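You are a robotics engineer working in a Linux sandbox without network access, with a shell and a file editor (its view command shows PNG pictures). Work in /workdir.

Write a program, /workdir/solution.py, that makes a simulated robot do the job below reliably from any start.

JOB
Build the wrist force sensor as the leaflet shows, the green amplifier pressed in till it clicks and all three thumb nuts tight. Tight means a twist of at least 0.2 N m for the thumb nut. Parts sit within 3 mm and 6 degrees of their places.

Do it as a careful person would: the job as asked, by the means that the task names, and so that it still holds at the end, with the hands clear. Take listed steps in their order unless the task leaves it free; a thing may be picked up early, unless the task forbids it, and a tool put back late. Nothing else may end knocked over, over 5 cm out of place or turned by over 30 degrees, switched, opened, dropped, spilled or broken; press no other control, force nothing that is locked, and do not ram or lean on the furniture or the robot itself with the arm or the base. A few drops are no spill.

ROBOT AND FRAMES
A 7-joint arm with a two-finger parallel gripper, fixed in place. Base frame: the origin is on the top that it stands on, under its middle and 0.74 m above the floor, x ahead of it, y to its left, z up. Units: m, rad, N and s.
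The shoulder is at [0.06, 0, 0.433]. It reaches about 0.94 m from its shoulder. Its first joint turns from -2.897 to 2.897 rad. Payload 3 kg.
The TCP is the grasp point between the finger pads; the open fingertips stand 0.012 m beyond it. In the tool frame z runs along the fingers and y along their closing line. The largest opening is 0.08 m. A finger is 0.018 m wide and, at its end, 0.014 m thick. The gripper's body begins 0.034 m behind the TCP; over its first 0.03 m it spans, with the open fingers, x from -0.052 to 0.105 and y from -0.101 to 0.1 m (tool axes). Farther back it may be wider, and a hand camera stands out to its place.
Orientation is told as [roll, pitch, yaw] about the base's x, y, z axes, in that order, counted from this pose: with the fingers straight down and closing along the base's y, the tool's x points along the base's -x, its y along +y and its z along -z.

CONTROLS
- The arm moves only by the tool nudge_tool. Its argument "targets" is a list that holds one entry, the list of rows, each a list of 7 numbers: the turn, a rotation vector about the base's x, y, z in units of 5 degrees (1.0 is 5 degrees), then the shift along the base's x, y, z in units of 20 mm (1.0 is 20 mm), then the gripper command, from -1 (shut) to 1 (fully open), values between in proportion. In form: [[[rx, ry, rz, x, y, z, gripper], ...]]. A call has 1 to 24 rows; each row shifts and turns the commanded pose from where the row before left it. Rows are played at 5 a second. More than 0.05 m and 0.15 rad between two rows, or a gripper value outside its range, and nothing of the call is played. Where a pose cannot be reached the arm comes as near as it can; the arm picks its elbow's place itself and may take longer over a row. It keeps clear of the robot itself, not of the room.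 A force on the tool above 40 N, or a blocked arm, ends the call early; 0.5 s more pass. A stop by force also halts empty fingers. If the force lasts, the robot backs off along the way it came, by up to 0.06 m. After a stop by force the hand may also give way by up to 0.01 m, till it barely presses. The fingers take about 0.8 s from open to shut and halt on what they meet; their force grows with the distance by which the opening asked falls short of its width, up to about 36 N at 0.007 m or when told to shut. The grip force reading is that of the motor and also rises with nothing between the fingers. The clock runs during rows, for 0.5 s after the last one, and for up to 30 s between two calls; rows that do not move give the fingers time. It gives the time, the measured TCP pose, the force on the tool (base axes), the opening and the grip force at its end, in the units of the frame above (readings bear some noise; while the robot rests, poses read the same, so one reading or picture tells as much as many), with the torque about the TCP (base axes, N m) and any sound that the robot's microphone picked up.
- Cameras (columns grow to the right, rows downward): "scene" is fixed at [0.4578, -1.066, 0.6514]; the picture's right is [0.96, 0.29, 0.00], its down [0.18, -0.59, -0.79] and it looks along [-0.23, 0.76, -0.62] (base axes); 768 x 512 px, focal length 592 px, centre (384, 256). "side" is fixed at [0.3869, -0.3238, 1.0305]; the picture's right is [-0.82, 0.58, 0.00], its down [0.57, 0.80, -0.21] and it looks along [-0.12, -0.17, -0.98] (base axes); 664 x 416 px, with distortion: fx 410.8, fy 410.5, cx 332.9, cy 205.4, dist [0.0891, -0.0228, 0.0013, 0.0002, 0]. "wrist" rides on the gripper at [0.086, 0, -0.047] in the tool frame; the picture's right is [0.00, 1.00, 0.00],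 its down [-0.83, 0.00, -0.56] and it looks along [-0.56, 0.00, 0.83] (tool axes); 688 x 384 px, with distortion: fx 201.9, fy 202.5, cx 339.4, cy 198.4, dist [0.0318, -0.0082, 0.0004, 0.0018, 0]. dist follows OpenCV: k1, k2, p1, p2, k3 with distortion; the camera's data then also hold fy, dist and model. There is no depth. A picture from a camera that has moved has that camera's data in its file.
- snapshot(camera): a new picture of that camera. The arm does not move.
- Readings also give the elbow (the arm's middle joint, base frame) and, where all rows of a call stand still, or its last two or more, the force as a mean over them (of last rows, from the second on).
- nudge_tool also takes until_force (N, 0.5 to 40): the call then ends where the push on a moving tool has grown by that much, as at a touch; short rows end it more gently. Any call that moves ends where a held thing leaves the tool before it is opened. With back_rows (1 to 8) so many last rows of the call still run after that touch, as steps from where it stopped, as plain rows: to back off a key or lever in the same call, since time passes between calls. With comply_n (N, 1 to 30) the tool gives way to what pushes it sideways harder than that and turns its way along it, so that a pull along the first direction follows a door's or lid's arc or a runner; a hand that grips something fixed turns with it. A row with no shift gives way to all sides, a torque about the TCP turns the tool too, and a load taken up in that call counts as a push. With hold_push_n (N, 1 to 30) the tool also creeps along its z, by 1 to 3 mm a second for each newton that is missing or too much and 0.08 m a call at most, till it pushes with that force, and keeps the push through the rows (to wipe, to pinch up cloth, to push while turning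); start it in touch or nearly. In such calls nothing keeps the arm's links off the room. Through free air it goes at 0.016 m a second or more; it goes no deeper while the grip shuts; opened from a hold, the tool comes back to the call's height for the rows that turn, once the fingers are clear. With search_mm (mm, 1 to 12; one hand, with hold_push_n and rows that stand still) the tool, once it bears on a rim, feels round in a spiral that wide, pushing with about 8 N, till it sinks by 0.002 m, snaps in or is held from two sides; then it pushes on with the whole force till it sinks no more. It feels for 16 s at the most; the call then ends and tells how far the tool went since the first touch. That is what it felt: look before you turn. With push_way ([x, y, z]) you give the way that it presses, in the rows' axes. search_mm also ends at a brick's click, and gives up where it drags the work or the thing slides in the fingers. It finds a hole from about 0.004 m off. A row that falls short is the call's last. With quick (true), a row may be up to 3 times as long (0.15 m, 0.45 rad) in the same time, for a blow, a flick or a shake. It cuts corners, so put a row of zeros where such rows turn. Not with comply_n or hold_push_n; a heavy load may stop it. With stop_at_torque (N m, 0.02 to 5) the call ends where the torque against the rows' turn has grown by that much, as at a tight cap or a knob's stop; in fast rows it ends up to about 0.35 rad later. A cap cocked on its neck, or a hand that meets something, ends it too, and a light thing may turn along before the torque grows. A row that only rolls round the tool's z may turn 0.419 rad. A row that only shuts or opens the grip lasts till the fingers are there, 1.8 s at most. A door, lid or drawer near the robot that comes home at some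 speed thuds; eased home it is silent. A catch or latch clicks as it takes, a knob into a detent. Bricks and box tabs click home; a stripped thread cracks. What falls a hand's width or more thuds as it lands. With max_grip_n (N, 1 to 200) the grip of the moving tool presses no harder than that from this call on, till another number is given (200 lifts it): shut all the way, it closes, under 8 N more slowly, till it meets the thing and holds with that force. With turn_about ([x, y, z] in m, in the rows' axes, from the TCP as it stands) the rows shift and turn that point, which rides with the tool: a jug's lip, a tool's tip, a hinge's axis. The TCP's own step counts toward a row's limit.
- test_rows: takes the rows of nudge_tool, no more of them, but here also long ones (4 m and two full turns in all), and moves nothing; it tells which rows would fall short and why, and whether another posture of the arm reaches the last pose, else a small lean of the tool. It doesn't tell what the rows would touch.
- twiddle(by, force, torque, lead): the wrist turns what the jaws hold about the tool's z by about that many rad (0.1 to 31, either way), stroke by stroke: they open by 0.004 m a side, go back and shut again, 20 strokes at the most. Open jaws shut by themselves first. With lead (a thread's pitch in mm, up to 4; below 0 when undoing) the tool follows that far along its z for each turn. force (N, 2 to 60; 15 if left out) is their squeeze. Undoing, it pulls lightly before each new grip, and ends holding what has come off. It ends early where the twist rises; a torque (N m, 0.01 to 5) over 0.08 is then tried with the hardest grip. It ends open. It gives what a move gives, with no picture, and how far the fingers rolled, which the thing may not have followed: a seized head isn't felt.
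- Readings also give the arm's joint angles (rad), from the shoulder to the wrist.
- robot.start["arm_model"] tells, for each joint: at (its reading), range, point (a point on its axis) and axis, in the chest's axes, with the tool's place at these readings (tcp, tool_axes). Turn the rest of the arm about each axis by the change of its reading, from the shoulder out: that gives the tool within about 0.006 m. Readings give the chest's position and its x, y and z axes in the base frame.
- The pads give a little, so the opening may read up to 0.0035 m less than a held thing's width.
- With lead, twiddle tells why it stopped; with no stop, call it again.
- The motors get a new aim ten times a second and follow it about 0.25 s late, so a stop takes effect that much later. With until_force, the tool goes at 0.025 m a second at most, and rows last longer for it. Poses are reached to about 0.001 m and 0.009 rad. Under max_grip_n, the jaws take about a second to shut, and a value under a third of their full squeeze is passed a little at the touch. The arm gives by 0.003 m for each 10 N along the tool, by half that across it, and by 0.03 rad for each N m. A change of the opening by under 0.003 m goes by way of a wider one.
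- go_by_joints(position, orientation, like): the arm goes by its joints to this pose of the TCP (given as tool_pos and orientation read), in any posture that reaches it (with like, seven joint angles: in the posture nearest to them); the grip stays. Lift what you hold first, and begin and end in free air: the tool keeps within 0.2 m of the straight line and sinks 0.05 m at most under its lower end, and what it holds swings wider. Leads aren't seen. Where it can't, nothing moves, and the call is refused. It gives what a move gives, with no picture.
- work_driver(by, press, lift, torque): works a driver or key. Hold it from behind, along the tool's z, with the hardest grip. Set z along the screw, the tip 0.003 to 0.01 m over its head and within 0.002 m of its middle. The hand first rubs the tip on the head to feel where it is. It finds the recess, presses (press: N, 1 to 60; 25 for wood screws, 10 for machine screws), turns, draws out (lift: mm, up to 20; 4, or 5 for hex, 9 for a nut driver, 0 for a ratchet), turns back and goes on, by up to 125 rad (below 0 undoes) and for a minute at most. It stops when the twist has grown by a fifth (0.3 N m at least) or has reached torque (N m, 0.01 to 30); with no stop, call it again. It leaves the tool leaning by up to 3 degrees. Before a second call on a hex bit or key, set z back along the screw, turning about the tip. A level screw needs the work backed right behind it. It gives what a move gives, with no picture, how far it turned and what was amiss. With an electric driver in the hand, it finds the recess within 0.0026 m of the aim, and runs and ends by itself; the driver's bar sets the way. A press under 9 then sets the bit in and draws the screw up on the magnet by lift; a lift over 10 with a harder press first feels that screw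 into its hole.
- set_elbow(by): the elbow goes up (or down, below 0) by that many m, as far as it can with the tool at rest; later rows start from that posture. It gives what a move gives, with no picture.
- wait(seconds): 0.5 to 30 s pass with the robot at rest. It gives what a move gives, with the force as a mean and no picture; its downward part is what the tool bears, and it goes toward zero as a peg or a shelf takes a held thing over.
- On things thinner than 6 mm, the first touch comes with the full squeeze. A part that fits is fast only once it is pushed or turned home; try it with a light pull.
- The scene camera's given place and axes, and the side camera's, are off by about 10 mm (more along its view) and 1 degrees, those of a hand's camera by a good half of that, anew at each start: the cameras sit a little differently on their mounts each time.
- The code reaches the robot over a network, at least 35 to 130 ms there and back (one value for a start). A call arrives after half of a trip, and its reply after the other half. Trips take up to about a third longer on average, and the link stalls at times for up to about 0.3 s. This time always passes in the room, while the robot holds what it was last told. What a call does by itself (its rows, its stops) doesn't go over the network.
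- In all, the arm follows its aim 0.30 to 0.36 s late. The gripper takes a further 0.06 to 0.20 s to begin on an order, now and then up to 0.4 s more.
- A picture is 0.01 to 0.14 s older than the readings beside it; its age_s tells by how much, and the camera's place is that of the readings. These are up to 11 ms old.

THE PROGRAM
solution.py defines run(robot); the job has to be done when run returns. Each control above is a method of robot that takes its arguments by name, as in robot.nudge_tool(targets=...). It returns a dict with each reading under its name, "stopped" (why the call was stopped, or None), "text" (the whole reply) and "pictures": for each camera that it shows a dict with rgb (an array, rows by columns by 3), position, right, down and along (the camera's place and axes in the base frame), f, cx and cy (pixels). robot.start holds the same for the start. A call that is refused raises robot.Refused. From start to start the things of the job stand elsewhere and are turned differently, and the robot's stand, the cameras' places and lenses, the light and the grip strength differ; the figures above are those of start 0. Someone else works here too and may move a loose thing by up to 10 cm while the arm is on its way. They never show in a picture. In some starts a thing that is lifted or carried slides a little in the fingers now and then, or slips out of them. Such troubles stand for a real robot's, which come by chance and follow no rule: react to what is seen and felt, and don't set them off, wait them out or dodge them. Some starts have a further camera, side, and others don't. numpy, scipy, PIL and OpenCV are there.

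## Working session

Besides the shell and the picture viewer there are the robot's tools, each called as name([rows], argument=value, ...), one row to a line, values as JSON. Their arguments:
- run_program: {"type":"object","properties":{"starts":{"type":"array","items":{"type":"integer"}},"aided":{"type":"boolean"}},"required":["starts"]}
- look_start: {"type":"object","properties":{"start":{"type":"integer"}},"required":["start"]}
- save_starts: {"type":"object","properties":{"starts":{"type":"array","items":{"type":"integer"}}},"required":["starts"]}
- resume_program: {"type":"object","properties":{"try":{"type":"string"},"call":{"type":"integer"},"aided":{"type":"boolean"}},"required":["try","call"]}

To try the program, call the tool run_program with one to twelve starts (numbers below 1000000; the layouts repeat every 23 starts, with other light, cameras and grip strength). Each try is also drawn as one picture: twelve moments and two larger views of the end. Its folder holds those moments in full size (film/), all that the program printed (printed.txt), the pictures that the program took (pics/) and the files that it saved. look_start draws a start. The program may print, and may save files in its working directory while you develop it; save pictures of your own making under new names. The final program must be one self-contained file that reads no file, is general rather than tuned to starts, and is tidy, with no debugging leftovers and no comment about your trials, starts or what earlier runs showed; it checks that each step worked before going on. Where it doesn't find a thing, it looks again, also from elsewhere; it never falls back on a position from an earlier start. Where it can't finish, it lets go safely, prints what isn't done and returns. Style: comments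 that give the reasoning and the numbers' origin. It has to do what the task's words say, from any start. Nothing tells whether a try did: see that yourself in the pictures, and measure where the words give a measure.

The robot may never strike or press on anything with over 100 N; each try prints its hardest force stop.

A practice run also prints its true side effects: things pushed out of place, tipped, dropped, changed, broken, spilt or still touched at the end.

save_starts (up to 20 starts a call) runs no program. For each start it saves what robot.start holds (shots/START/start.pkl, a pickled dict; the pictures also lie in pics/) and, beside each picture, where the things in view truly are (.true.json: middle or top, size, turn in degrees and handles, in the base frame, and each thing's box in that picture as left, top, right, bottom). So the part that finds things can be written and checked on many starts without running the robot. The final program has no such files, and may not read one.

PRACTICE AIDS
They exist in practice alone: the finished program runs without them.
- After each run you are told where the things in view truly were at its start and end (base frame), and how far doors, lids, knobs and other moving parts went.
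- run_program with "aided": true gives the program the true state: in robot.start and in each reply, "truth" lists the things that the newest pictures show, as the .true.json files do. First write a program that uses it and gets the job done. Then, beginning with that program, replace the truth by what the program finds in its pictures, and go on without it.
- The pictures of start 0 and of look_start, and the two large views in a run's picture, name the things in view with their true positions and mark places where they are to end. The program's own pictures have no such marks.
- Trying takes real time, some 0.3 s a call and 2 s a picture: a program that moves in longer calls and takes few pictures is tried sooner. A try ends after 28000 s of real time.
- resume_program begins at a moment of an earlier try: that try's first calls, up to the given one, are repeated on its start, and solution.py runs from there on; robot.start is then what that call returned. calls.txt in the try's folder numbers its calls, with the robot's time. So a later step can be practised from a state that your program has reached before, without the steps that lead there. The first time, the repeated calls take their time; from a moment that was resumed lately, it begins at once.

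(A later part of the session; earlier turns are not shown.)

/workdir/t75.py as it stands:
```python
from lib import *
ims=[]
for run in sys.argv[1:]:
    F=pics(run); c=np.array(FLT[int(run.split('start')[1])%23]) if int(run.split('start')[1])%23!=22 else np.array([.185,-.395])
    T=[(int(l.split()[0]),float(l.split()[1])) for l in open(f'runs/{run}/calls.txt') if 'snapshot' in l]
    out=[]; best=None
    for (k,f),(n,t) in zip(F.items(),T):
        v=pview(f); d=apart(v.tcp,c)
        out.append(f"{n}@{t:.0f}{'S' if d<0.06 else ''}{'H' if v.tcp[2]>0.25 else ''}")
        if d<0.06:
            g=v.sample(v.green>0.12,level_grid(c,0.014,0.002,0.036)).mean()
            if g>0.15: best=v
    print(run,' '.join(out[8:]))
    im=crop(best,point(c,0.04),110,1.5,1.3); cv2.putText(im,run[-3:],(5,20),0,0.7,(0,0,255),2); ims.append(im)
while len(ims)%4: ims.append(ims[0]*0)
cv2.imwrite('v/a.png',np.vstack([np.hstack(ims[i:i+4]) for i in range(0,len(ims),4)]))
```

run_program(starts=[275,276,277,278,279,280,281,282,283,284])

```text
start 275: the program ran to its end; ended at 1313 s after 706 calls; force stops 0; side effects: none; picture: runs/044_start275/film.png
truly, at the start (base frame, m): load cell middle [0.025, -0.411, 0.013], turned -151.0 degrees; load cap middle [0.138, -0.255, 0.006], turned -23.0 degrees; preload bush middle [0.317, -0.345, 0.008], turned 178.0 degrees; load cell middle [0.323, -0.261, 0.013], turned -114.0 degrees; load cap middle [0.085, -0.29, 0.006], turned -16.0 degrees; preload bush middle [0.34, -0.185, 0.008], turned 150.0 degrees; load cell middle [0.244, -0.139, 0.013], turned 155.0 degrees; load cap middle [0.212, -0.268, 0.006], turned 142.0 degrees; preload bush middle [0.28, -0.052, 0.008], turned 143.0 degrees; housing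 ring middle [0.332, -0.561, 0.015], turned 82.0 degrees; tool plate middle [0.133, -0.563, 0.011], turned -132.0 degrees; amplifier module middle [0.287, -0.443, 0.008], turned -7.0 degrees; thumb nut middle [0.014, -0.494, 0.008], turned -121.0 degrees; thumb nut middle [0.221, -0.203, 0.008], turned -82.0 degrees; thumb nut middle [0.029, -0.341, 0.008], turned 76.0 degrees
truly, at the end (base frame, m): load cell middle [0.204, -0.362, 0.028], turned -122.0 degrees; load cap middle [0.203, -0.428, 0.04], turned -24.0 degrees; preload bush middle [0.228, -0.395, 0.06], turned -156.0 degrees; load cell middle [0.147, -0.395, 0.028], turned -74.0 degrees; load cap middle [0.148, -0.395, 0.04], turned -17.0 degrees; preload bush middle [0.164, -0.357, 0.061], turned 162.0 degrees; load cell middle [0.203, -0.428, 0.028], turned 156.0 degrees; load cap middle [0.204, -0.362, 0.04], turned 157.0 degrees; preload bush middle [0.164, -0.43, 0.061], turned -2.0 degrees; housing ring middle [0.184, -0.395, 0.031], turned 78.0 degrees; tool plate middle [0.185, -0.394, 0.057], turned -151.0 degrees; amplifier module middle [0.185, -0.395, 0.03], turned 0.0 degrees; thumb nut middle [0.164, -0.431, 0.076], turned -111.0 degrees; thumb nut middle [0.164, -0.358, 0.076], turned -157.0 degrees; thumb nut middle [0.227, -0.395, 0.076], turned -90.0 degrees; sensor flange middle [0.185, -0.395, 0.039], turned 89.0 degrees

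start 276: the program ran to its end; ended at 1297 s after 713 calls; force stops 1, the hardest at 40 N; side effects: none; picture: runs/044_start276/film.png
truly, at the start (base frame, m): load cell middle [0.271, -0.097, 0.013], turned 140.0 degrees; load cap middle [0.388, -0.374, 0.006], turned -122.0 degrees; preload bush middle [0.37, -0.264, 0.008], turned 47.0 degrees; load cell middle [0.223, -0.197, 0.013], turned 167.0 degrees; load cap middle [0.267, -0.23, 0.006], turned 11.0 degrees; preload bush middle [0.387, -0.425, 0.008], turned 64.0 degrees; load cell middle [0.092, -0.403, 0.013], turned -10.0 degrees; load cap middle [0.39, -0.215, 0.006], turned -107.0 degrees; preload bush middle [0.25, -0.291, 0.008], turned 110.0 degrees; housing ring middle [0.347, -0.6, 0.015], turned 95.0 degrees; tool plate middle [0.187, -0.552, 0.011], turned -168.0 degrees; amplifier module middle [0.091, -0.33, 0.008], turned -86.0 degrees; thumb nut middle [0.07, -0.192, 0.008], turned -95.0 degrees; thumb nut middle [0.359, -0.109, 0.008], turned -55.0 degrees; thumb nut middle [0.319, -0.264, 0.008], turned 125.0 degrees; sensor flange middle [0.235, -0.395, 0.039], turned 90.0 degrees
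truly, at the end (base frame, m): load cell middle [0.253, -0.428, 0.028], turned 125.0 degrees; load cap middle [0.253, -0.362, 0.04], turned -122.0 degrees; preload bush middle [0.213, -0.43, 0.061], turned 42.0 degrees; load cell middle [0.196, -0.394, 0.028], turned 167.0 degrees; load cap middle [0.195, -0.394, 0.04], turned -18.0 degrees; preload bush middle [0.213, -0.357, 0.061], turned 63.0 degrees; load cell middle [0.253, -0.362, 0.028], turned -10.0 degrees; preload bush middle [0.276, -0.394, 0.061], turned -176.0 degrees; housing ring middle [0.234, -0.394, 0.031], turned 94.0 degrees; tool plate middle [0.234, -0.393, 0.057], turned -150.0 degrees; amplifier module middle [0.235, -0.394, 0.03], turned -90.0 degrees; thumb nut middle [0.214, -0.358, 0.076], turned 180.0 degrees; thumb nut middle [0.213, -0.43, 0.077], turned 61.0 degrees; thumb nut middle [0.277, -0.394, 0.076], turned 17.0 degrees; sensor flange middle [0.235, -0.394, 0.039], turned 90.0 degrees; tennis ball middle [0.204, -0.712, 0.037], turned 79.0 degrees

start 277: the program ran to its end; ended at 1314 s after 734 calls; force stops 0; side effects: none; picture: runs/044_start277/film.png
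truly, at the start (base frame, m): load cell middle [0.069, -0.466, 0.013], turned 131.0 degrees; load cap middle [0.374, -0.488, 0.006], turned 167.0 degrees; preload bush middle [0.091, -0.239, 0.008], turned 160.0 degrees; load cell middle [0.168, -0.288, 0.013], turned -89.0 degrees; load cap middle [0.368, -0.353, 0.006], turned -90.0 degrees; preload bush middle [0.395, -0.305, 0.008], turned 157.0 degrees; load cell middle [0.336, -0.252, 0.013], turned 56.0 degrees; load cap middle [0.323, -0.099, 0.006], turned 138.0 degrees; preload bush middle [0.261, -0.09, 0.008], turned 166.0 degrees; housing ring middle [0.313, -0.593, 0.015], turned 76.0 degrees; tool plate middle [0.143, -0.569, 0.011], turned 175.0 degrees; amplifier module middle [0.267, -0.23, 0.008], turned 17.0 degrees; thumb nut middle [0.151, -0.208, 0.008], turned -142.0 degrees; thumb nut middle [0.355, -0.419, 0.008], turned -135.0 degrees; thumb nut middle [0.209, -0.174, 0.008], turned 60.0 degrees; sensor flange middle [0.235, -0.395, 0.039], turned 90.0 degrees
truly, at the end (base frame, m): load cell middle [0.253, -0.427, 0.028], turned -137.0 degrees; load cap middle [0.197, -0.394, 0.04], turned 152.0 degrees; preload bush middle [0.214, -0.357, 0.061], turned 157.0 degrees; load cell middle [0.253, -0.361, 0.028], turned -88.0 degrees; load cap middle [0.253, -0.361, 0.04], turned -90.0 degrees; preload bush middle [0.277, -0.393, 0.06], turned 153.0 degrees; load cell middle [0.197, -0.395, 0.028], turned 26.0 degrees; load cap middle [0.254, -0.427, 0.04], turned 138.0 degrees; preload bush middle [0.215, -0.43, 0.061], turned 32.0 degrees; housing ring middle [0.234, -0.394, 0.031], turned 76.0 degrees; tool plate middle [0.235, -0.393, 0.057], turned -150.0 degrees; amplifier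 module middle [0.235, -0.394, 0.03], turned 0.0 degrees; thumb nut middle [0.214, -0.358, 0.076], turned 169.0 degrees; thumb nut middle [0.277, -0.394, 0.076], turned -171.0 degrees; thumb nut middle [0.214, -0.431, 0.076], turned 170.0 degrees; sensor flange middle [0.235, -0.394, 0.039], turned 90.0 degrees

start 278: the program ran to its end; ended at 1360 s after 745 calls; force stops 0; side effects: none; picture: runs/044_start278/film.png
truly, at the start (base frame, m): load cell middle [0.273, 0.11, 0.013], turned -50.0 degrees; load cap middle [0.237, 0.361, 0.006], turned 81.0 degrees; preload bush middle [0.284, 0.185, 0.008], turned -168.0 degrees; load cell middle [0.234, 0.29, 0.013], turned 97.0 degrees; load cap middle [0.357, 0.394, 0.006], turned 29.0 degrees; preload bush middle [0.437, 0.362, 0.008], turned 87.0 degrees; load cell middle [0.289, 0.302, 0.013], turned 107.0 degrees; load cap middle [0.139, 0.253, 0.006], turned -48.0 degrees; preload bush middle [0.335, 0.142, 0.008], turned -2.0 degrees; housing ring middle [0.566, 0.356, 0.015], turned -13.0 degrees; tool plate middle [0.553, 0.18, 0.011], turned -172.0 degrees; amplifier module middle [0.385, 0.06, 0.008], turned -165.0 degrees; thumb nut middle [0.423, 0.111, 0.008], turned -170.0 degrees; thumb nut middle [0.074, 0.381, 0.008], turned 87.0 degrees; thumb nut middle [0.311, 0.376, 0.008], turned 176.0 degrees; force sensor leaflet middle [0.362, -0.126, 0.133], turned 170.0 degrees
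truly, at the end (base frame, m): load cell middle [0.427, 0.252, 0.028], turned -50.0 degrees; load cap middle [0.393, 0.196, 0.04], turned -77.0 degrees; preload bush middle [0.358, 0.214, 0.061], turned -126.0 degrees; load cell middle [0.393, 0.197, 0.028], turned -71.0 degrees; load cap middle [0.362, 0.254, 0.04], turned 32.0 degrees; preload bush middle [0.431, 0.214, 0.061], turned 115.0 degrees; load cell middle [0.362, 0.254, 0.028], turned 106.0 degrees; load cap middle [0.427, 0.253, 0.04], turned -48.0 degrees; preload bush middle [0.395, 0.277, 0.061], turned 59.0 degrees; housing ring middle [0.395, 0.233, 0.031], turned -14.0 degrees; tool plate middle [0.394, 0.235, 0.057], turned -180.0 degrees; amplifier module middle [0.395, 0.234, 0.03], turned 180.0 degrees; thumb nut middle [0.395, 0.276, 0.076], turned 106.0 degrees; thumb nut middle [0.431, 0.213, 0.076], turned 130.0 degrees; thumb nut middle [0.358, 0.214, 0.076], turned -156.0 degrees; sensor flange middle [0.395, 0.234, 0.039], turned 179.0 degrees

start 279: the program ran to its end; ended at 1457 s after 801 calls; force stops 1, the hardest at 40 N; side effects: none; picture: runs/044_start279/film.png
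truly, at the start (base frame, m): load cell middle [0.351, -0.314, 0.013], turned -174.0 degrees; load cap middle [0.329, -0.031, 0.006], turned -112.0 degrees; preload bush middle [0.355, -0.434, 0.008], turned 113.0 degrees; load cell middle [0.226, -0.191, 0.013], turned 28.0 degrees; load cap middle [0.375, -0.482, 0.006], turned 21.0 degrees; preload bush middle [0.297, -0.234, 0.008], turned -31.0 degrees; load cell middle [0.325, -0.168, 0.013], turned -86.0 degrees; load cap middle [0.196, -0.25, 0.006], turned -165.0 degrees; preload bush middle [0.164, -0.173, 0.008], turned 32.0 degrees; housing ring middle [0.345, -0.605, 0.015], turned 179.0 degrees; tool plate middle [0.169, -0.555, 0.011], turned 89.0 degrees; amplifier module middle [0.089, -0.408, 0.008], turned -2.0 degrees; thumb nut middle [0.425, -0.237, 0.008], turned -18.0 degrees; thumb nut middle [0.374, -0.142, 0.008], turned 149.0 degrees; thumb nut middle [0.288, -0.285, 0.008], turned -42.0 degrees; sensor flange middle [0.235, -0.395, 0.039], turned 90.0 degrees
truly, at the end (base frame, m): load cell middle [0.254, -0.361, 0.028], turned 170.0 degrees; load cap middle [0.253, -0.427, 0.04], turned -113.0 degrees; preload bush middle [0.277, -0.395, 0.061], turned -10.0 degrees; load cell middle [0.196, -0.394, 0.028], turned 28.0 degrees; load cap middle [0.196, -0.394, 0.04], turned 5.0 degrees; preload bush middle [0.214, -0.358, 0.061], turned -33.0 degrees; load cell middle [0.253, -0.428, 0.028], turned -88.0 degrees; load cap middle [0.254, -0.362, 0.04], turned -165.0 degrees; preload bush middle [0.214, -0.431, 0.06], turned 32.0 degrees; housing ring middle [0.234, -0.395, 0.031], turned 177.0 degrees; tool plate middle [0.236, -0.395, 0.057], turned 89.0 degrees; amplifier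 module middle [0.235, -0.395, 0.03], turned -1.0 degrees; thumb nut middle [0.214, -0.358, 0.076], turned -16.0 degrees; thumb nut middle [0.213, -0.431, 0.076], turned 88.0 degrees; thumb nut middle [0.277, -0.396, 0.076], turned -39.0 degrees; sensor flange middle [0.235, -0.395, 0.039], turned 89.0 degrees

start 280: the program ran to its end; ended at 1301 s after 705 calls; force stops 0; side effects: none; picture: runs/044_start280/film.png
truly, at the start (base frame, m): load cell middle [0.565, -0.369, 0.013], turned -72.0 degrees; load cap middle [0.37, -0.392, 0.006], turned -38.0 degrees; preload bush middle [0.31, -0.396, 0.008], turned -136.0 degrees; load cell middle [0.654, -0.264, 0.013], turned -162.0 degrees; load cap middle [0.542, -0.425, 0.006], turned 21.0 degrees; preload bush middle [0.559, -0.272, 0.008], turned 134.0 degrees; load cell middle [0.574, -0.173, 0.013], turned -52.0 degrees; load cap middle [0.363, -0.455, 0.006], turned -12.0 degrees; preload bush middle [0.466, -0.249, 0.008], turned -62.0 degrees; housing ring middle [0.188, -0.38, 0.015], turned 30.0 degrees; tool plate middle [0.192, -0.199, 0.011], turned 14.0 degrees; amplifier module middle [0.318, -0.165, 0.008], turned -51.0 degrees; thumb nut middle [0.451, -0.306, 0.008], turned 6.0 degrees; thumb nut middle [0.497, -0.431, 0.008], turned -61.0 degrees; thumb nut middle [0.418, -0.135, 0.008], turned 94.0 degrees; force sensor leaflet middle [0.446, 0.047, 0.133], turned 5.0 degrees
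truly, at the end (base frame, m): load cell middle [0.388, -0.304, 0.028], turned -72.0 degrees; load cap middle [0.388, -0.305, 0.04], turned -24.0 degrees; preload bush middle [0.391, -0.265, 0.061], turned -139.0 degrees; load cell middle [0.322, -0.304, 0.028], turned -178.0 degrees; load cap middle [0.322, -0.304, 0.04], turned 20.0 degrees; preload bush middle [0.318, -0.264, 0.06], turned 125.0 degrees; load cell middle [0.356, -0.247, 0.028], turned -50.0 degrees; load cap middle [0.356, -0.247, 0.04], turned -14.0 degrees; preload bush middle [0.354, -0.328, 0.061], turned -35.0 degrees; housing ring middle [0.354, -0.285, 0.031], turned 28.0 degrees; tool plate middle [0.355, -0.285, 0.057], turned 0.0 degrees; amplifier module middle [0.355, -0.285, 0.03], turned -91.0 degrees; thumb nut middle [0.354, -0.327, 0.076], turned -142.0 degrees; thumb nut middle [0.318, -0.263, 0.076], turned -112.0 degrees; thumb nut middle [0.391, -0.264, 0.076], turned 85.0 degrees; sensor flange middle [0.355, -0.285, 0.039], turned 0.0 degrees

start 281: the program ran to its end; ended at 1473 s after 796 calls; force stops 0; side effects: none; picture: runs/044_start281/film.png
truly, at the start (base frame, m): load cell middle [0.084, -0.347, 0.013], turned 106.0 degrees; load cap middle [0.341, -0.141, 0.006], turned -76.0 degrees; preload bush middle [0.348, -0.243, 0.008], turned 169.0 degrees; load cell middle [0.179, -0.24, 0.013], turned 143.0 degrees; load cap middle [0.412, -0.147, 0.006], turned -165.0 degrees; preload bush middle [0.273, -0.292, 0.008], turned -108.0 degrees; load cell middle [0.289, -0.035, 0.013], turned 44.0 degrees; load cap middle [0.405, -0.202, 0.006], turned -68.0 degrees; preload bush middle [0.065, -0.254, 0.008], turned -90.0 degrees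; housing ring middle [0.333, -0.542, 0.015], turned 89.0 degrees; tool plate middle [0.129, -0.558, 0.011], turned -5.0 degrees; amplifier module middle [0.134, -0.309, 0.008], turned 50.0 degrees; thumb nut middle [0.359, -0.397, 0.008], turned -134.0 degrees; thumb nut middle [0.241, -0.205, 0.008], turned -59.0 degrees; thumb nut middle [0.37, -0.307, 0.008], turned 158.0 degrees
truly, at the end (base frame, m): load cell middle [0.254, -0.362, 0.028], turned 106.0 degrees; load cap middle [0.198, -0.395, 0.04], turned -60.0 degrees; preload bush middle [0.213, -0.358, 0.06], turned -178.0 degrees; load cell middle [0.197, -0.395, 0.028], turned 131.0 degrees; load cap middle [0.254, -0.427, 0.04], turned 136.0 degrees; preload bush middle [0.276, -0.394, 0.061], turned -33.0 degrees; load cell middle [0.254, -0.427, 0.028], turned 44.0 degrees; load cap middle [0.254, -0.362, 0.04], turned -68.0 degrees; preload bush middle [0.213, -0.43, 0.061], turned -93.0 degrees; housing ring middle [0.234, -0.395, 0.031], turned 88.0 degrees; tool plate middle [0.234, -0.395, 0.057], turned -30.0 degrees; amplifier module middle [0.235, -0.394, 0.03], turned 90.0 degrees; thumb nut middle [0.277, -0.394, 0.076], turned 98.0 degrees; thumb nut middle [0.214, -0.431, 0.076], turned -1.0 degrees; thumb nut middle [0.214, -0.358, 0.076], turned -20.0 degrees; sensor flange middle [0.235, -0.394, 0.039], turned 90.0 degrees

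start 282: the program ran to its end; ended at 1403 s after 786 calls; force stops 0; side effects: none; picture: runs/044_start282/film.png
truly, at the start (base frame, m): load cell middle [0.409, 0.354, 0.013], turned 7.0 degrees; load cap middle [0.151, 0.326, 0.006], turned 126.0 degrees; preload bush middle [0.338, 0.321, 0.008], turned 154.0 degrees; load cell middle [0.183, 0.19, 0.013], turned -5.0 degrees; load cap middle [0.279, 0.209, 0.006], turned -37.0 degrees; preload bush middle [0.172, 0.285, 0.008], turned 4.0 degrees; load cell middle [0.098, 0.31, 0.013], turned -81.0 degrees; load cap middle [0.354, 0.071, 0.006], turned 140.0 degrees; preload bush middle [0.449, 0.308, 0.008], turned 126.0 degrees; housing ring middle [0.59, 0.307, 0.015], turned 163.0 degrees; tool plate middle [0.562, 0.138, 0.011], turned -164.0 degrees; amplifier module middle [0.549, 0.034, 0.008], turned -176.0 degrees; thumb nut middle [0.438, 0.056, 0.008], turned 172.0 degrees; thumb nut middle [0.29, 0.132, 0.008], turned -140.0 degrees; thumb nut middle [0.285, 0.27, 0.008], turned 129.0 degrees
truly, at the end (base frame, m): load cell middle [0.362, 0.204, 0.028], turned 10.0 degrees; load cap middle [0.427, 0.205, 0.04], turned 51.0 degrees; preload bush middle [0.359, 0.165, 0.061], turned -58.0 degrees; load cell middle [0.395, 0.147, 0.028], turned -179.0 degrees; load cap middle [0.362, 0.204, 0.04], turned -7.0 degrees; preload bush middle [0.432, 0.165, 0.06], turned -54.0 degrees; load cell middle [0.428, 0.204, 0.028], turned -161.0 degrees; load cap middle [0.395, 0.147, 0.04], turned 110.0 degrees; preload bush middle [0.396, 0.228, 0.061], turned 5.0 degrees; housing ring middle [0.396, 0.184, 0.031], turned 163.0 degrees; tool plate middle [0.396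, 0.186, 0.057], turned 180.0 degrees; amplifier module middle [0.395, 0.185, 0.03], turned -179.0 degrees; thumb nut middle [0.359, 0.164, 0.076], turned 139.0 degrees; thumb nut middle [0.395, 0.227, 0.076], turned -81.0 degrees; thumb nut middle [0.431, 0.164, 0.076], turned 54.0 degrees; sensor flange middle [0.395, 0.185, 0.039], turned 180.0 degrees

start 283: the program ran to its end; ended at 1444 s after 760 calls; force stops 0; side effects: none; picture: runs/044_start283/film.png
truly, at the start (base frame, m): load cell middle [0.278, -0.154, 0.013], turned -52.0 degrees; load cap middle [0.085, -0.433, 0.006], turned 40.0 degrees; preload bush middle [0.134, -0.427, 0.008], turned -39.0 degrees; load cell middle [0.401, -0.437, 0.013], turned -29.0 degrees; load cap middle [0.226, -0.153, 0.006], turned 71.0 degrees; preload bush middle [0.372, -0.087, 0.008], turned -17.0 degrees; load cell middle [0.225, -0.284, 0.013], turned -83.0 degrees; load cap middle [0.326, -0.462, 0.006], turned 2.0 degrees; preload bush middle [0.173, -0.187, 0.008], turned 117.0 degrees; housing ring middle [0.314, -0.577, 0.015], turned 90.0 degrees; tool plate middle [0.156, -0.553, 0.011], turned 85.0 degrees; amplifier module middle [0.373, -0.339, 0.008], turned 79.0 degrees; thumb nut middle [0.281, -0.261, 0.008], turned -146.0 degrees; thumb nut middle [0.366, -0.255, 0.008], turned -65.0 degrees; thumb nut middle [0.118, -0.372, 0.008], turned -7.0 degrees; sensor flange middle [0.235, -0.395, 0.039], turned 90.0 degrees
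truly, at the end (base frame, m): load cell middle [0.253, -0.427, 0.028], turned -48.0 degrees; load cap middle [0.197, -0.393, 0.04], turned 39.0 degrees; preload bush middle [0.278, -0.395, 0.061], turned -41.0 degrees; load cell middle [0.197, -0.393, 0.028], turned -44.0 degrees; load cap middle [0.253, -0.427, 0.04], turned 176.0 degrees; preload bush middle [0.214, -0.43, 0.06], turned -19.0 degrees; load cell middle [0.253, -0.361, 0.028], turned -71.0 degrees; load cap middle [0.254, -0.361, 0.04], turned -28.0 degrees; preload bush middle [0.215, -0.358, 0.061], turned 128.0 degrees; housing ring middle [0.235, -0.394, 0.031], turned 88.0 degrees; tool plate middle [0.236, -0.394, 0.057], turned 90.0 degrees; amplifier module middle [0.235, -0.394, 0.03], turned 90.0 degrees; thumb nut middle [0.214, -0.358, 0.076], turned -152.0 degrees; thumb nut middle [0.213, -0.431, 0.076], turned -112.0 degrees; thumb nut middle [0.277, -0.395, 0.076], turned -147.0 degrees; sensor flange middle [0.235, -0.394, 0.039], turned 90.0 degrees

start 284: the program ran to its end; ended at 1502 s after 807 calls; force stops 0; side effects: none; picture: runs/044_start284/film.png
truly, at the start (base frame, m): load cell middle [0.189, -0.227, 0.013], turned 10.0 degrees; load cap middle [0.343, -0.336, 0.006], turned 36.0 degrees; preload bush middle [0.122, -0.249, 0.008], turned 135.0 degrees; load cell middle [0.384, -0.245, 0.013], turned -2.0 degrees; load cap middle [0.345, -0.457, 0.006], turned -8.0 degrees; preload bush middle [0.417, -0.377, 0.008], turned -147.0 degrees; load cell middle [0.334, -0.169, 0.013], turned 34.0 degrees; load cap middle [0.294, -0.099, 0.006], turned -67.0 degrees; preload bush middle [0.141, -0.331, 0.008], turned 163.0 degrees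; housing ring middle [0.346, -0.572, 0.015], turned 86.0 degrees; tool plate middle [0.115, -0.56, 0.011], turned -34.0 degrees; amplifier module middle [0.251, -0.561, 0.008], turned 89.0 degrees; thumb nut middle [0.39, -0.307, 0.008], turned -112.0 degrees; thumb nut middle [0.355, -0.399, 0.008], turned 16.0 degrees; thumb nut middle [0.378, -0.022, 0.008], turned -123.0 degrees; sensor flange middle [0.235, -0.395, 0.039], turned 90.0 degrees
truly, at the end (base frame, m): load cell middle [0.253, -0.363, 0.028], turned -3.0 degrees; load cap middle [0.253, -0.363, 0.04], turned 21.0 degrees; preload bush middle [0.213, -0.431, 0.061], turned 127.0 degrees; load cell middle [0.197, -0.396, 0.028], turned -27.0 degrees; load cap middle [0.196, -0.396, 0.04], turned -23.0 degrees; preload bush middle [0.213, -0.358, 0.06], turned -151.0 degrees; load cell middle [0.253, -0.429, 0.028], turned 50.0 degrees; preload bush middle [0.276, -0.394, 0.061], turned -116.0 degrees; housing ring middle [0.236, -0.395, 0.031], turned 89.0 degrees; tool plate middle [0.234, -0.395, 0.057], turned -30.0 degrees; amplifier module middle [0.235, -0.395, 0.03], turned 90.0 degrees; thumb nut middle [0.213, -0.359, 0.076], turned 81.0 degrees; thumb nut middle [0.277, -0.395, 0.076], turned 147.0 degrees; thumb nut middle [0.214, -0.431, 0.076], turned -27.0 degrees; sensor flange middle [0.235, -0.395, 0.039], turned 90.0 degrees; tennis ball middle [0.31, -0.723, 0.037], turned 95.0 degrees
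```

```bash
cd /workdir; grep -H "" runs/044_*/printed.txt | cut -c1-200; timeout 40 python t75.py $(ls runs | grep ^044_) | cut -c1-700
```

```text
044_start275 38@54 52@78S 58@86 77@120S 82@127 105@177S 112@192 135@235S 140@242 158@274S 163@284 184@319S 190@331 211@373S 217@380 237@420S 242@425 251@441S 260@455S 265@460 280@486S 283@491S 286@495S 289@500S 292@504S 297@515 313@544S 321@559 339@598S 346@606 427@760S 433@770 513@920S 519@928 591@1061S 605@1098S 617@1130S 629@1159S 641@1183S 653@1206S 665@1233S 677@1256S 689@1282S 701@1312S
044_start276 39@53 52@76S 57@82 75@115S 81@130 100@166S 106@177 131@222S 136@229 155@261S 160@272 177@303S 182@310 200@344S 206@351 220@377S 225@382 234@398S 246@415S 251@422 265@449S 270@457 288@488S 291@490S 294@494S 297@498S 300@503S 305@510 321@539S 326@548 412@699S 417@706 433@737 519@887S 526@895 601@1033S 613@1062S 626@1101S 638@1133S 650@1158S 662@1181S 675@1213S 687@1241S 699@1270S 711@1295S
044_start277 38@53 51@74S 56@81 78@116S 83@126 102@160S 109@168 127@200S 132@208 151@240S 156@250 177@287S 184@299 209@345S 215@352 233@381S 238@389 246@404S 254@416S 259@422 273@446S 278@454 286@466 306@499S 312@510 329@546S 334@557 421@716S 426@724 442@753 530@909S 536@920 620@1073S 633@1105S 645@1140S 657@1166S 669@1191S 681@1216S 693@1240S 705@1262S 717@1289S 729@1313S
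044_start278 39@57 52@81S 57@90 79@126S 84@134 107@176S 113@187 133@228S 138@235 155@267S 160@274 183@318S 188@326 204@359 221@394S 227@403 244@432S 249@438 258@454S 270@471S 275@478 289@506S 294@514 309@542S 314@549 328@576S 333@585 419@745S 424@751 437@774 440@778 443@783 446@787 450@798 455@805 460@812 465@818 471@836 552@990S 559@998 638@1150S 649@1174S 660@1195S 671@1219S 683@1243S 695@1266S 707@1289S 719@1312S 731@1335S 743@1358S
044_start279 39@55 56@83S 61@90 82@131S 88@145 113@196S 118@202 137@237S 143@249 166@290S 171@300 193@340S 201@353 228@404S 234@411 252@441S 257@446 266@461S 274@473S 279@481 295@510S 300@517 318@546S 323@556 339@586 358@619S 363@624 454@786S 459@794 539@942S 545@949 619@1097S 631@1126S 643@1156S 655@1187S 658@1191S 661@1196S 664@1200S 667@1204S 678@1227S 681@1232S 684@1236S 687@1240S 690@1244S 702@1275S 705@1280S 708@1285S 711@1289S 714@1293S 726@1325S 729@1330S 732@1335S 735@1339S 738@1343S 749@1366S 761@1388S 764@1393S 767@1397S 770@1401S 773@1406S 785@1435S 788@1440S 791@1444S 794@1449S 797@1453S
044_start280 39@53 52@79S 58@87 82@131S 87@138 109@176S 115@188 135@226S 140@233 161@271S 166@279 189@320S 195@332 212@366S 217@373 233@402S 239@413 250@435S 258@448S 263@456 280@486S 285@494 303@525S 308@533 327@567S 332@573 413@728S 418@734 498@883S 504@890 585@1043S 597@1073S 609@1099S 621@1130S 632@1153S 635@1158S 638@1162S 641@1166S 644@1171S 656@1204S 668@1229S 679@1251S 691@1274S 703@1299S
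044_start281 38@55 54@84S 59@91 81@128S 87@143 99@162 104@169 109@176 114@182 119@194 124@201 129@208 134@215 140@228 146@237 162@268 181@300S 189@314 214@362S 219@369 241@407S 246@414 270@461S 278@476 298@514S 304@521 322@551S 327@558 336@575S 344@587S 349@594 367@626S 372@634 388@667S 395@683 414@719S 419@729 497@874S 502@880 584@1035S 590@1046 669@1192S 680@1212S 698@1266S 710@1300S 722@1329S 734@1356S 746@1382S 758@1405S 770@1427S 782@1450S 785@1456S 788@1460S 791@1465S 794@1469S
044_start282 39@53 52@77S 57@83 75@114S 80@122 87@130 99@150 104@157 109@163 114@169 120@186 136@218 158@260S 164@269 189@316S 195@324 213@355S 218@364 235@394S 240@401 250@416 255@422 260@428 266@436 273@447 295@486S 301@493 319@523S 324@529 333@544S 340@555S 345@562 359@589S 364@596 379@626S 386@637 403@674S 409@683 497@844S 503@852 580@996S 583@1000S 586@1004S 589@1008S 592@1012S 597@1025 673@1168S 685@1197S 699@1230S 711@1258S 723@1281S 736@1308S 748@1332S 760@1358S 772@1374S 784@1401S
044_start283 39@57 52@81S 57@87 79@124S 84@134 104@172S 110@183 133@228S 138@236 160@275S 165@285 184@319S 190@333 214@379S 220@387 238@418S 243@425 252@441S 261@455S 266@461 283@492S 288@500 304@532 318@560S 325@574 343@609S 348@618 431@776S 436@782 522@938S 527@945 601@1088S 613@1118S 626@1155S 638@1187S 650@1212S 653@1218S 656@1222S 659@1226S 662@1231S 674@1267S 677@1272S 680@1276S 683@1281S 686@1285S 698@1318S 701@1322S 704@1327S 707@1331S 710@1336S 722@1367S 734@1397S 746@1421S 749@1426S 752@1430S 755@1435S 758@1439S
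044_start284 39@54 52@75S 58@86 83@133S 88@139 93@144 98@151 103@157 108@163 113@171 118@178 123@184 128@190 134@206 156@248S 161@254 186@302S 191@309 209@340S 214@350 233@384S 240@396 264@440S 269@446 284@472S 289@479 297@494S 311@537S 314@541S 317@545S 320@549S 325@557 328@562 331@566 334@570 339@580 347@594S 355@606S 360@612 378@648S 381@654S 384@658S 387@662S 390@666S 395@678 411@706S 417@721 436@759S 441@770 518@916S 523@922 608@1075S 615@1085 690@1224S 702@1253S 720@1303S 733@1332S 745@1362S 757@1392S 769@1421S 781@1450S 793@1475S 805@1501S
```

View /workdir/v/a.png

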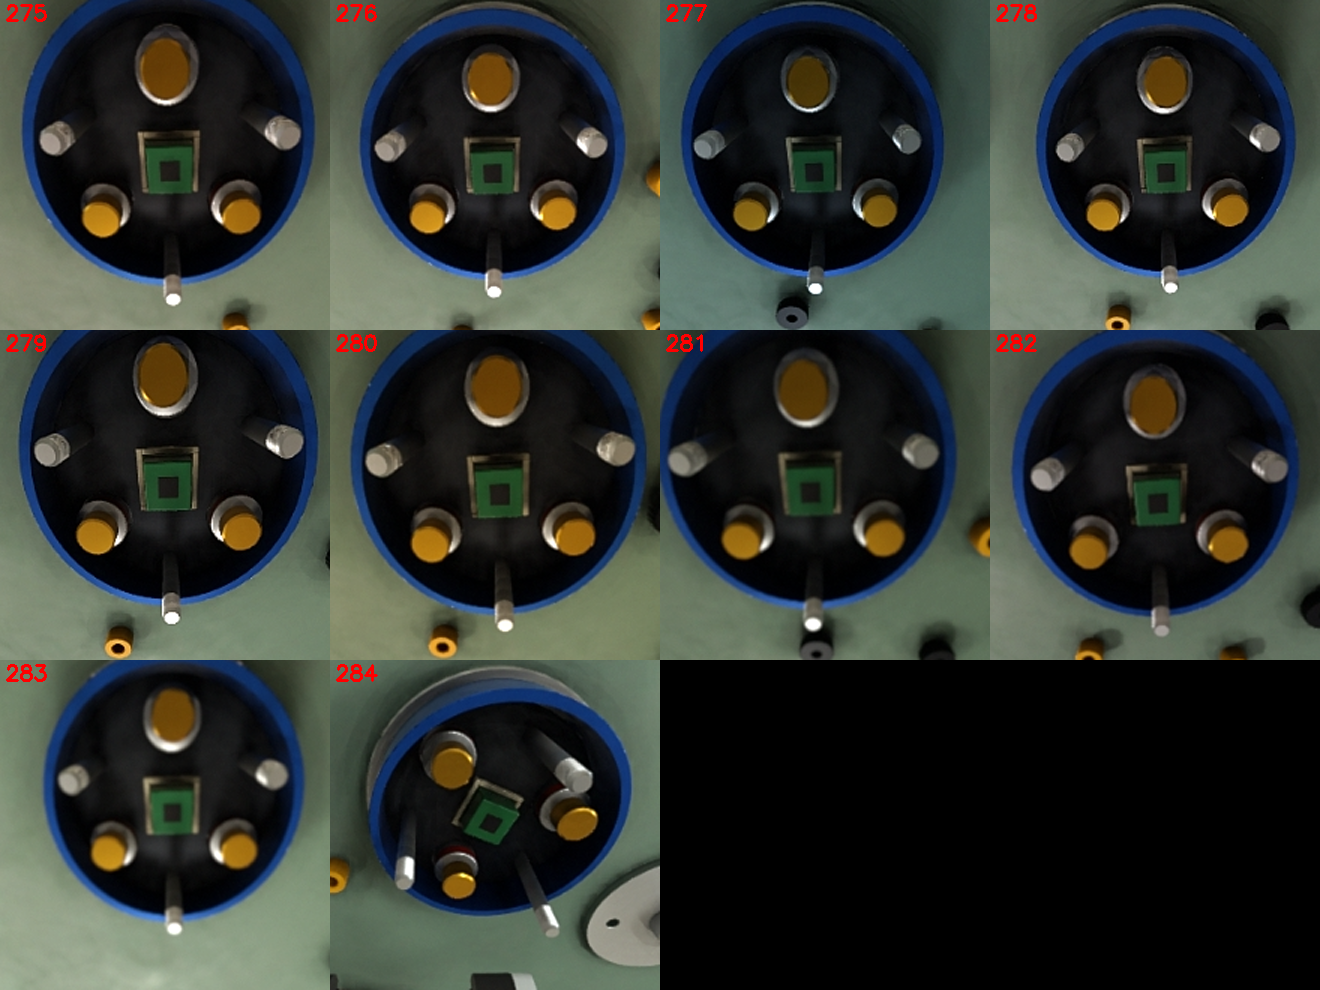

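View /workdir/runs/044_start276/film.png

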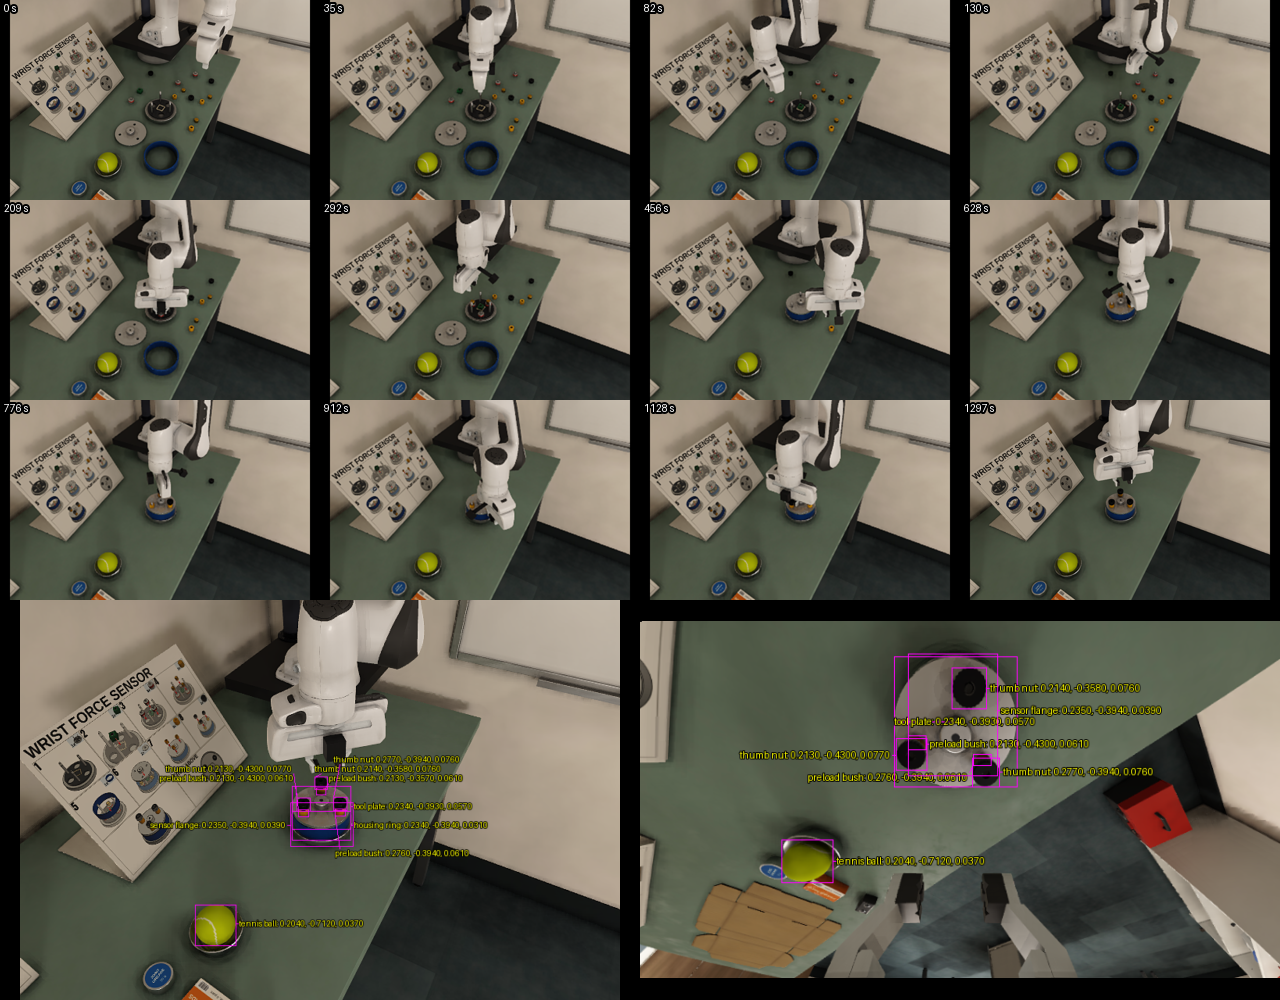

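View /workdir/runs/044_start279/film.png

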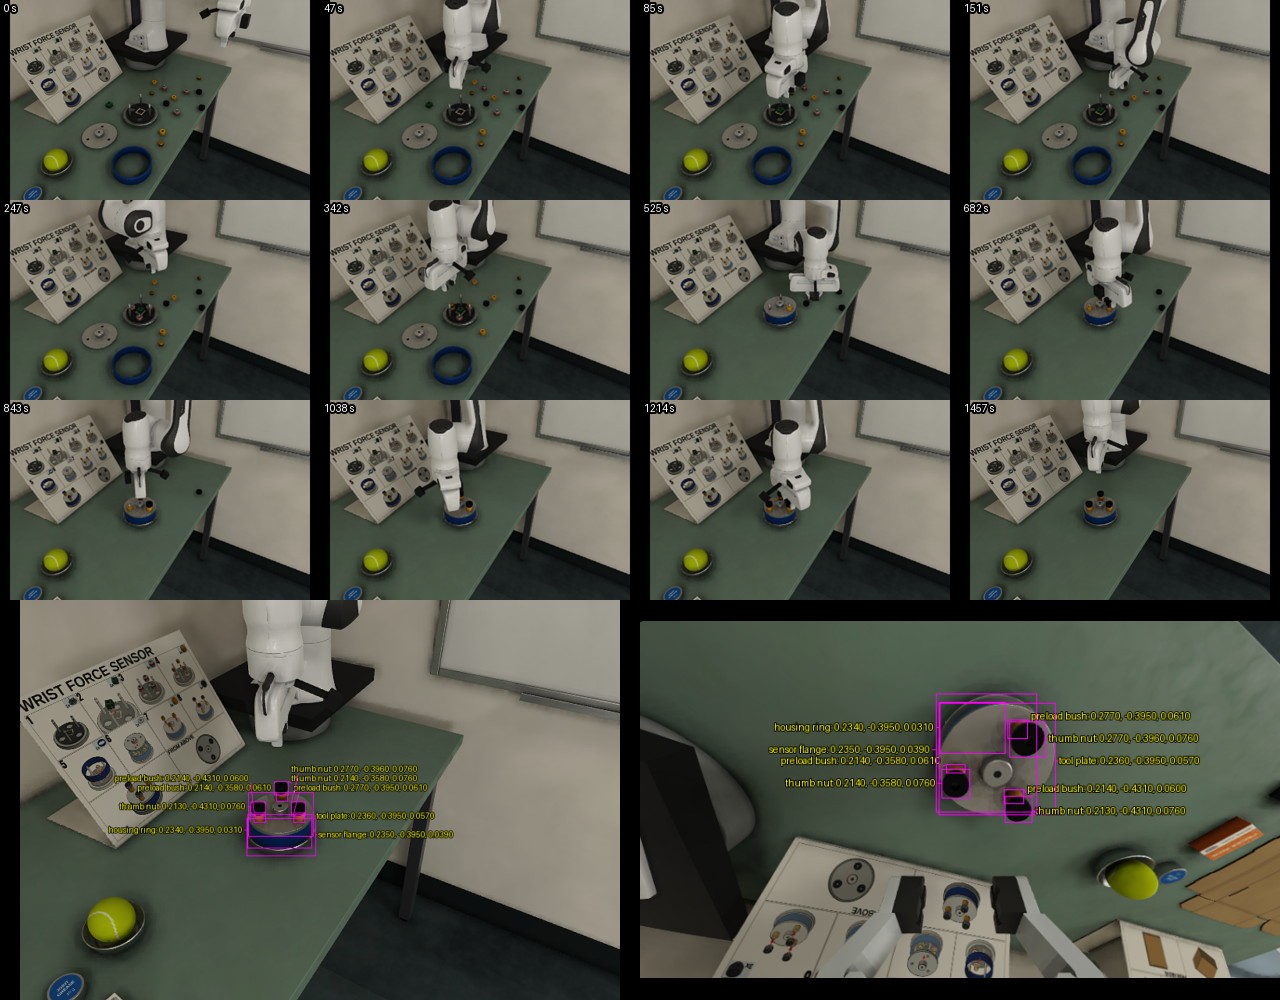

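```bash
cd /workdir && cmp solution.py final_v4.py && cmp solution.py runs/044_start275/solution.py && echo "solution is the tested one"; wc -c runs/044_*/printed.txt | tail -1
```

```text
solution is the tested one
0 total
```

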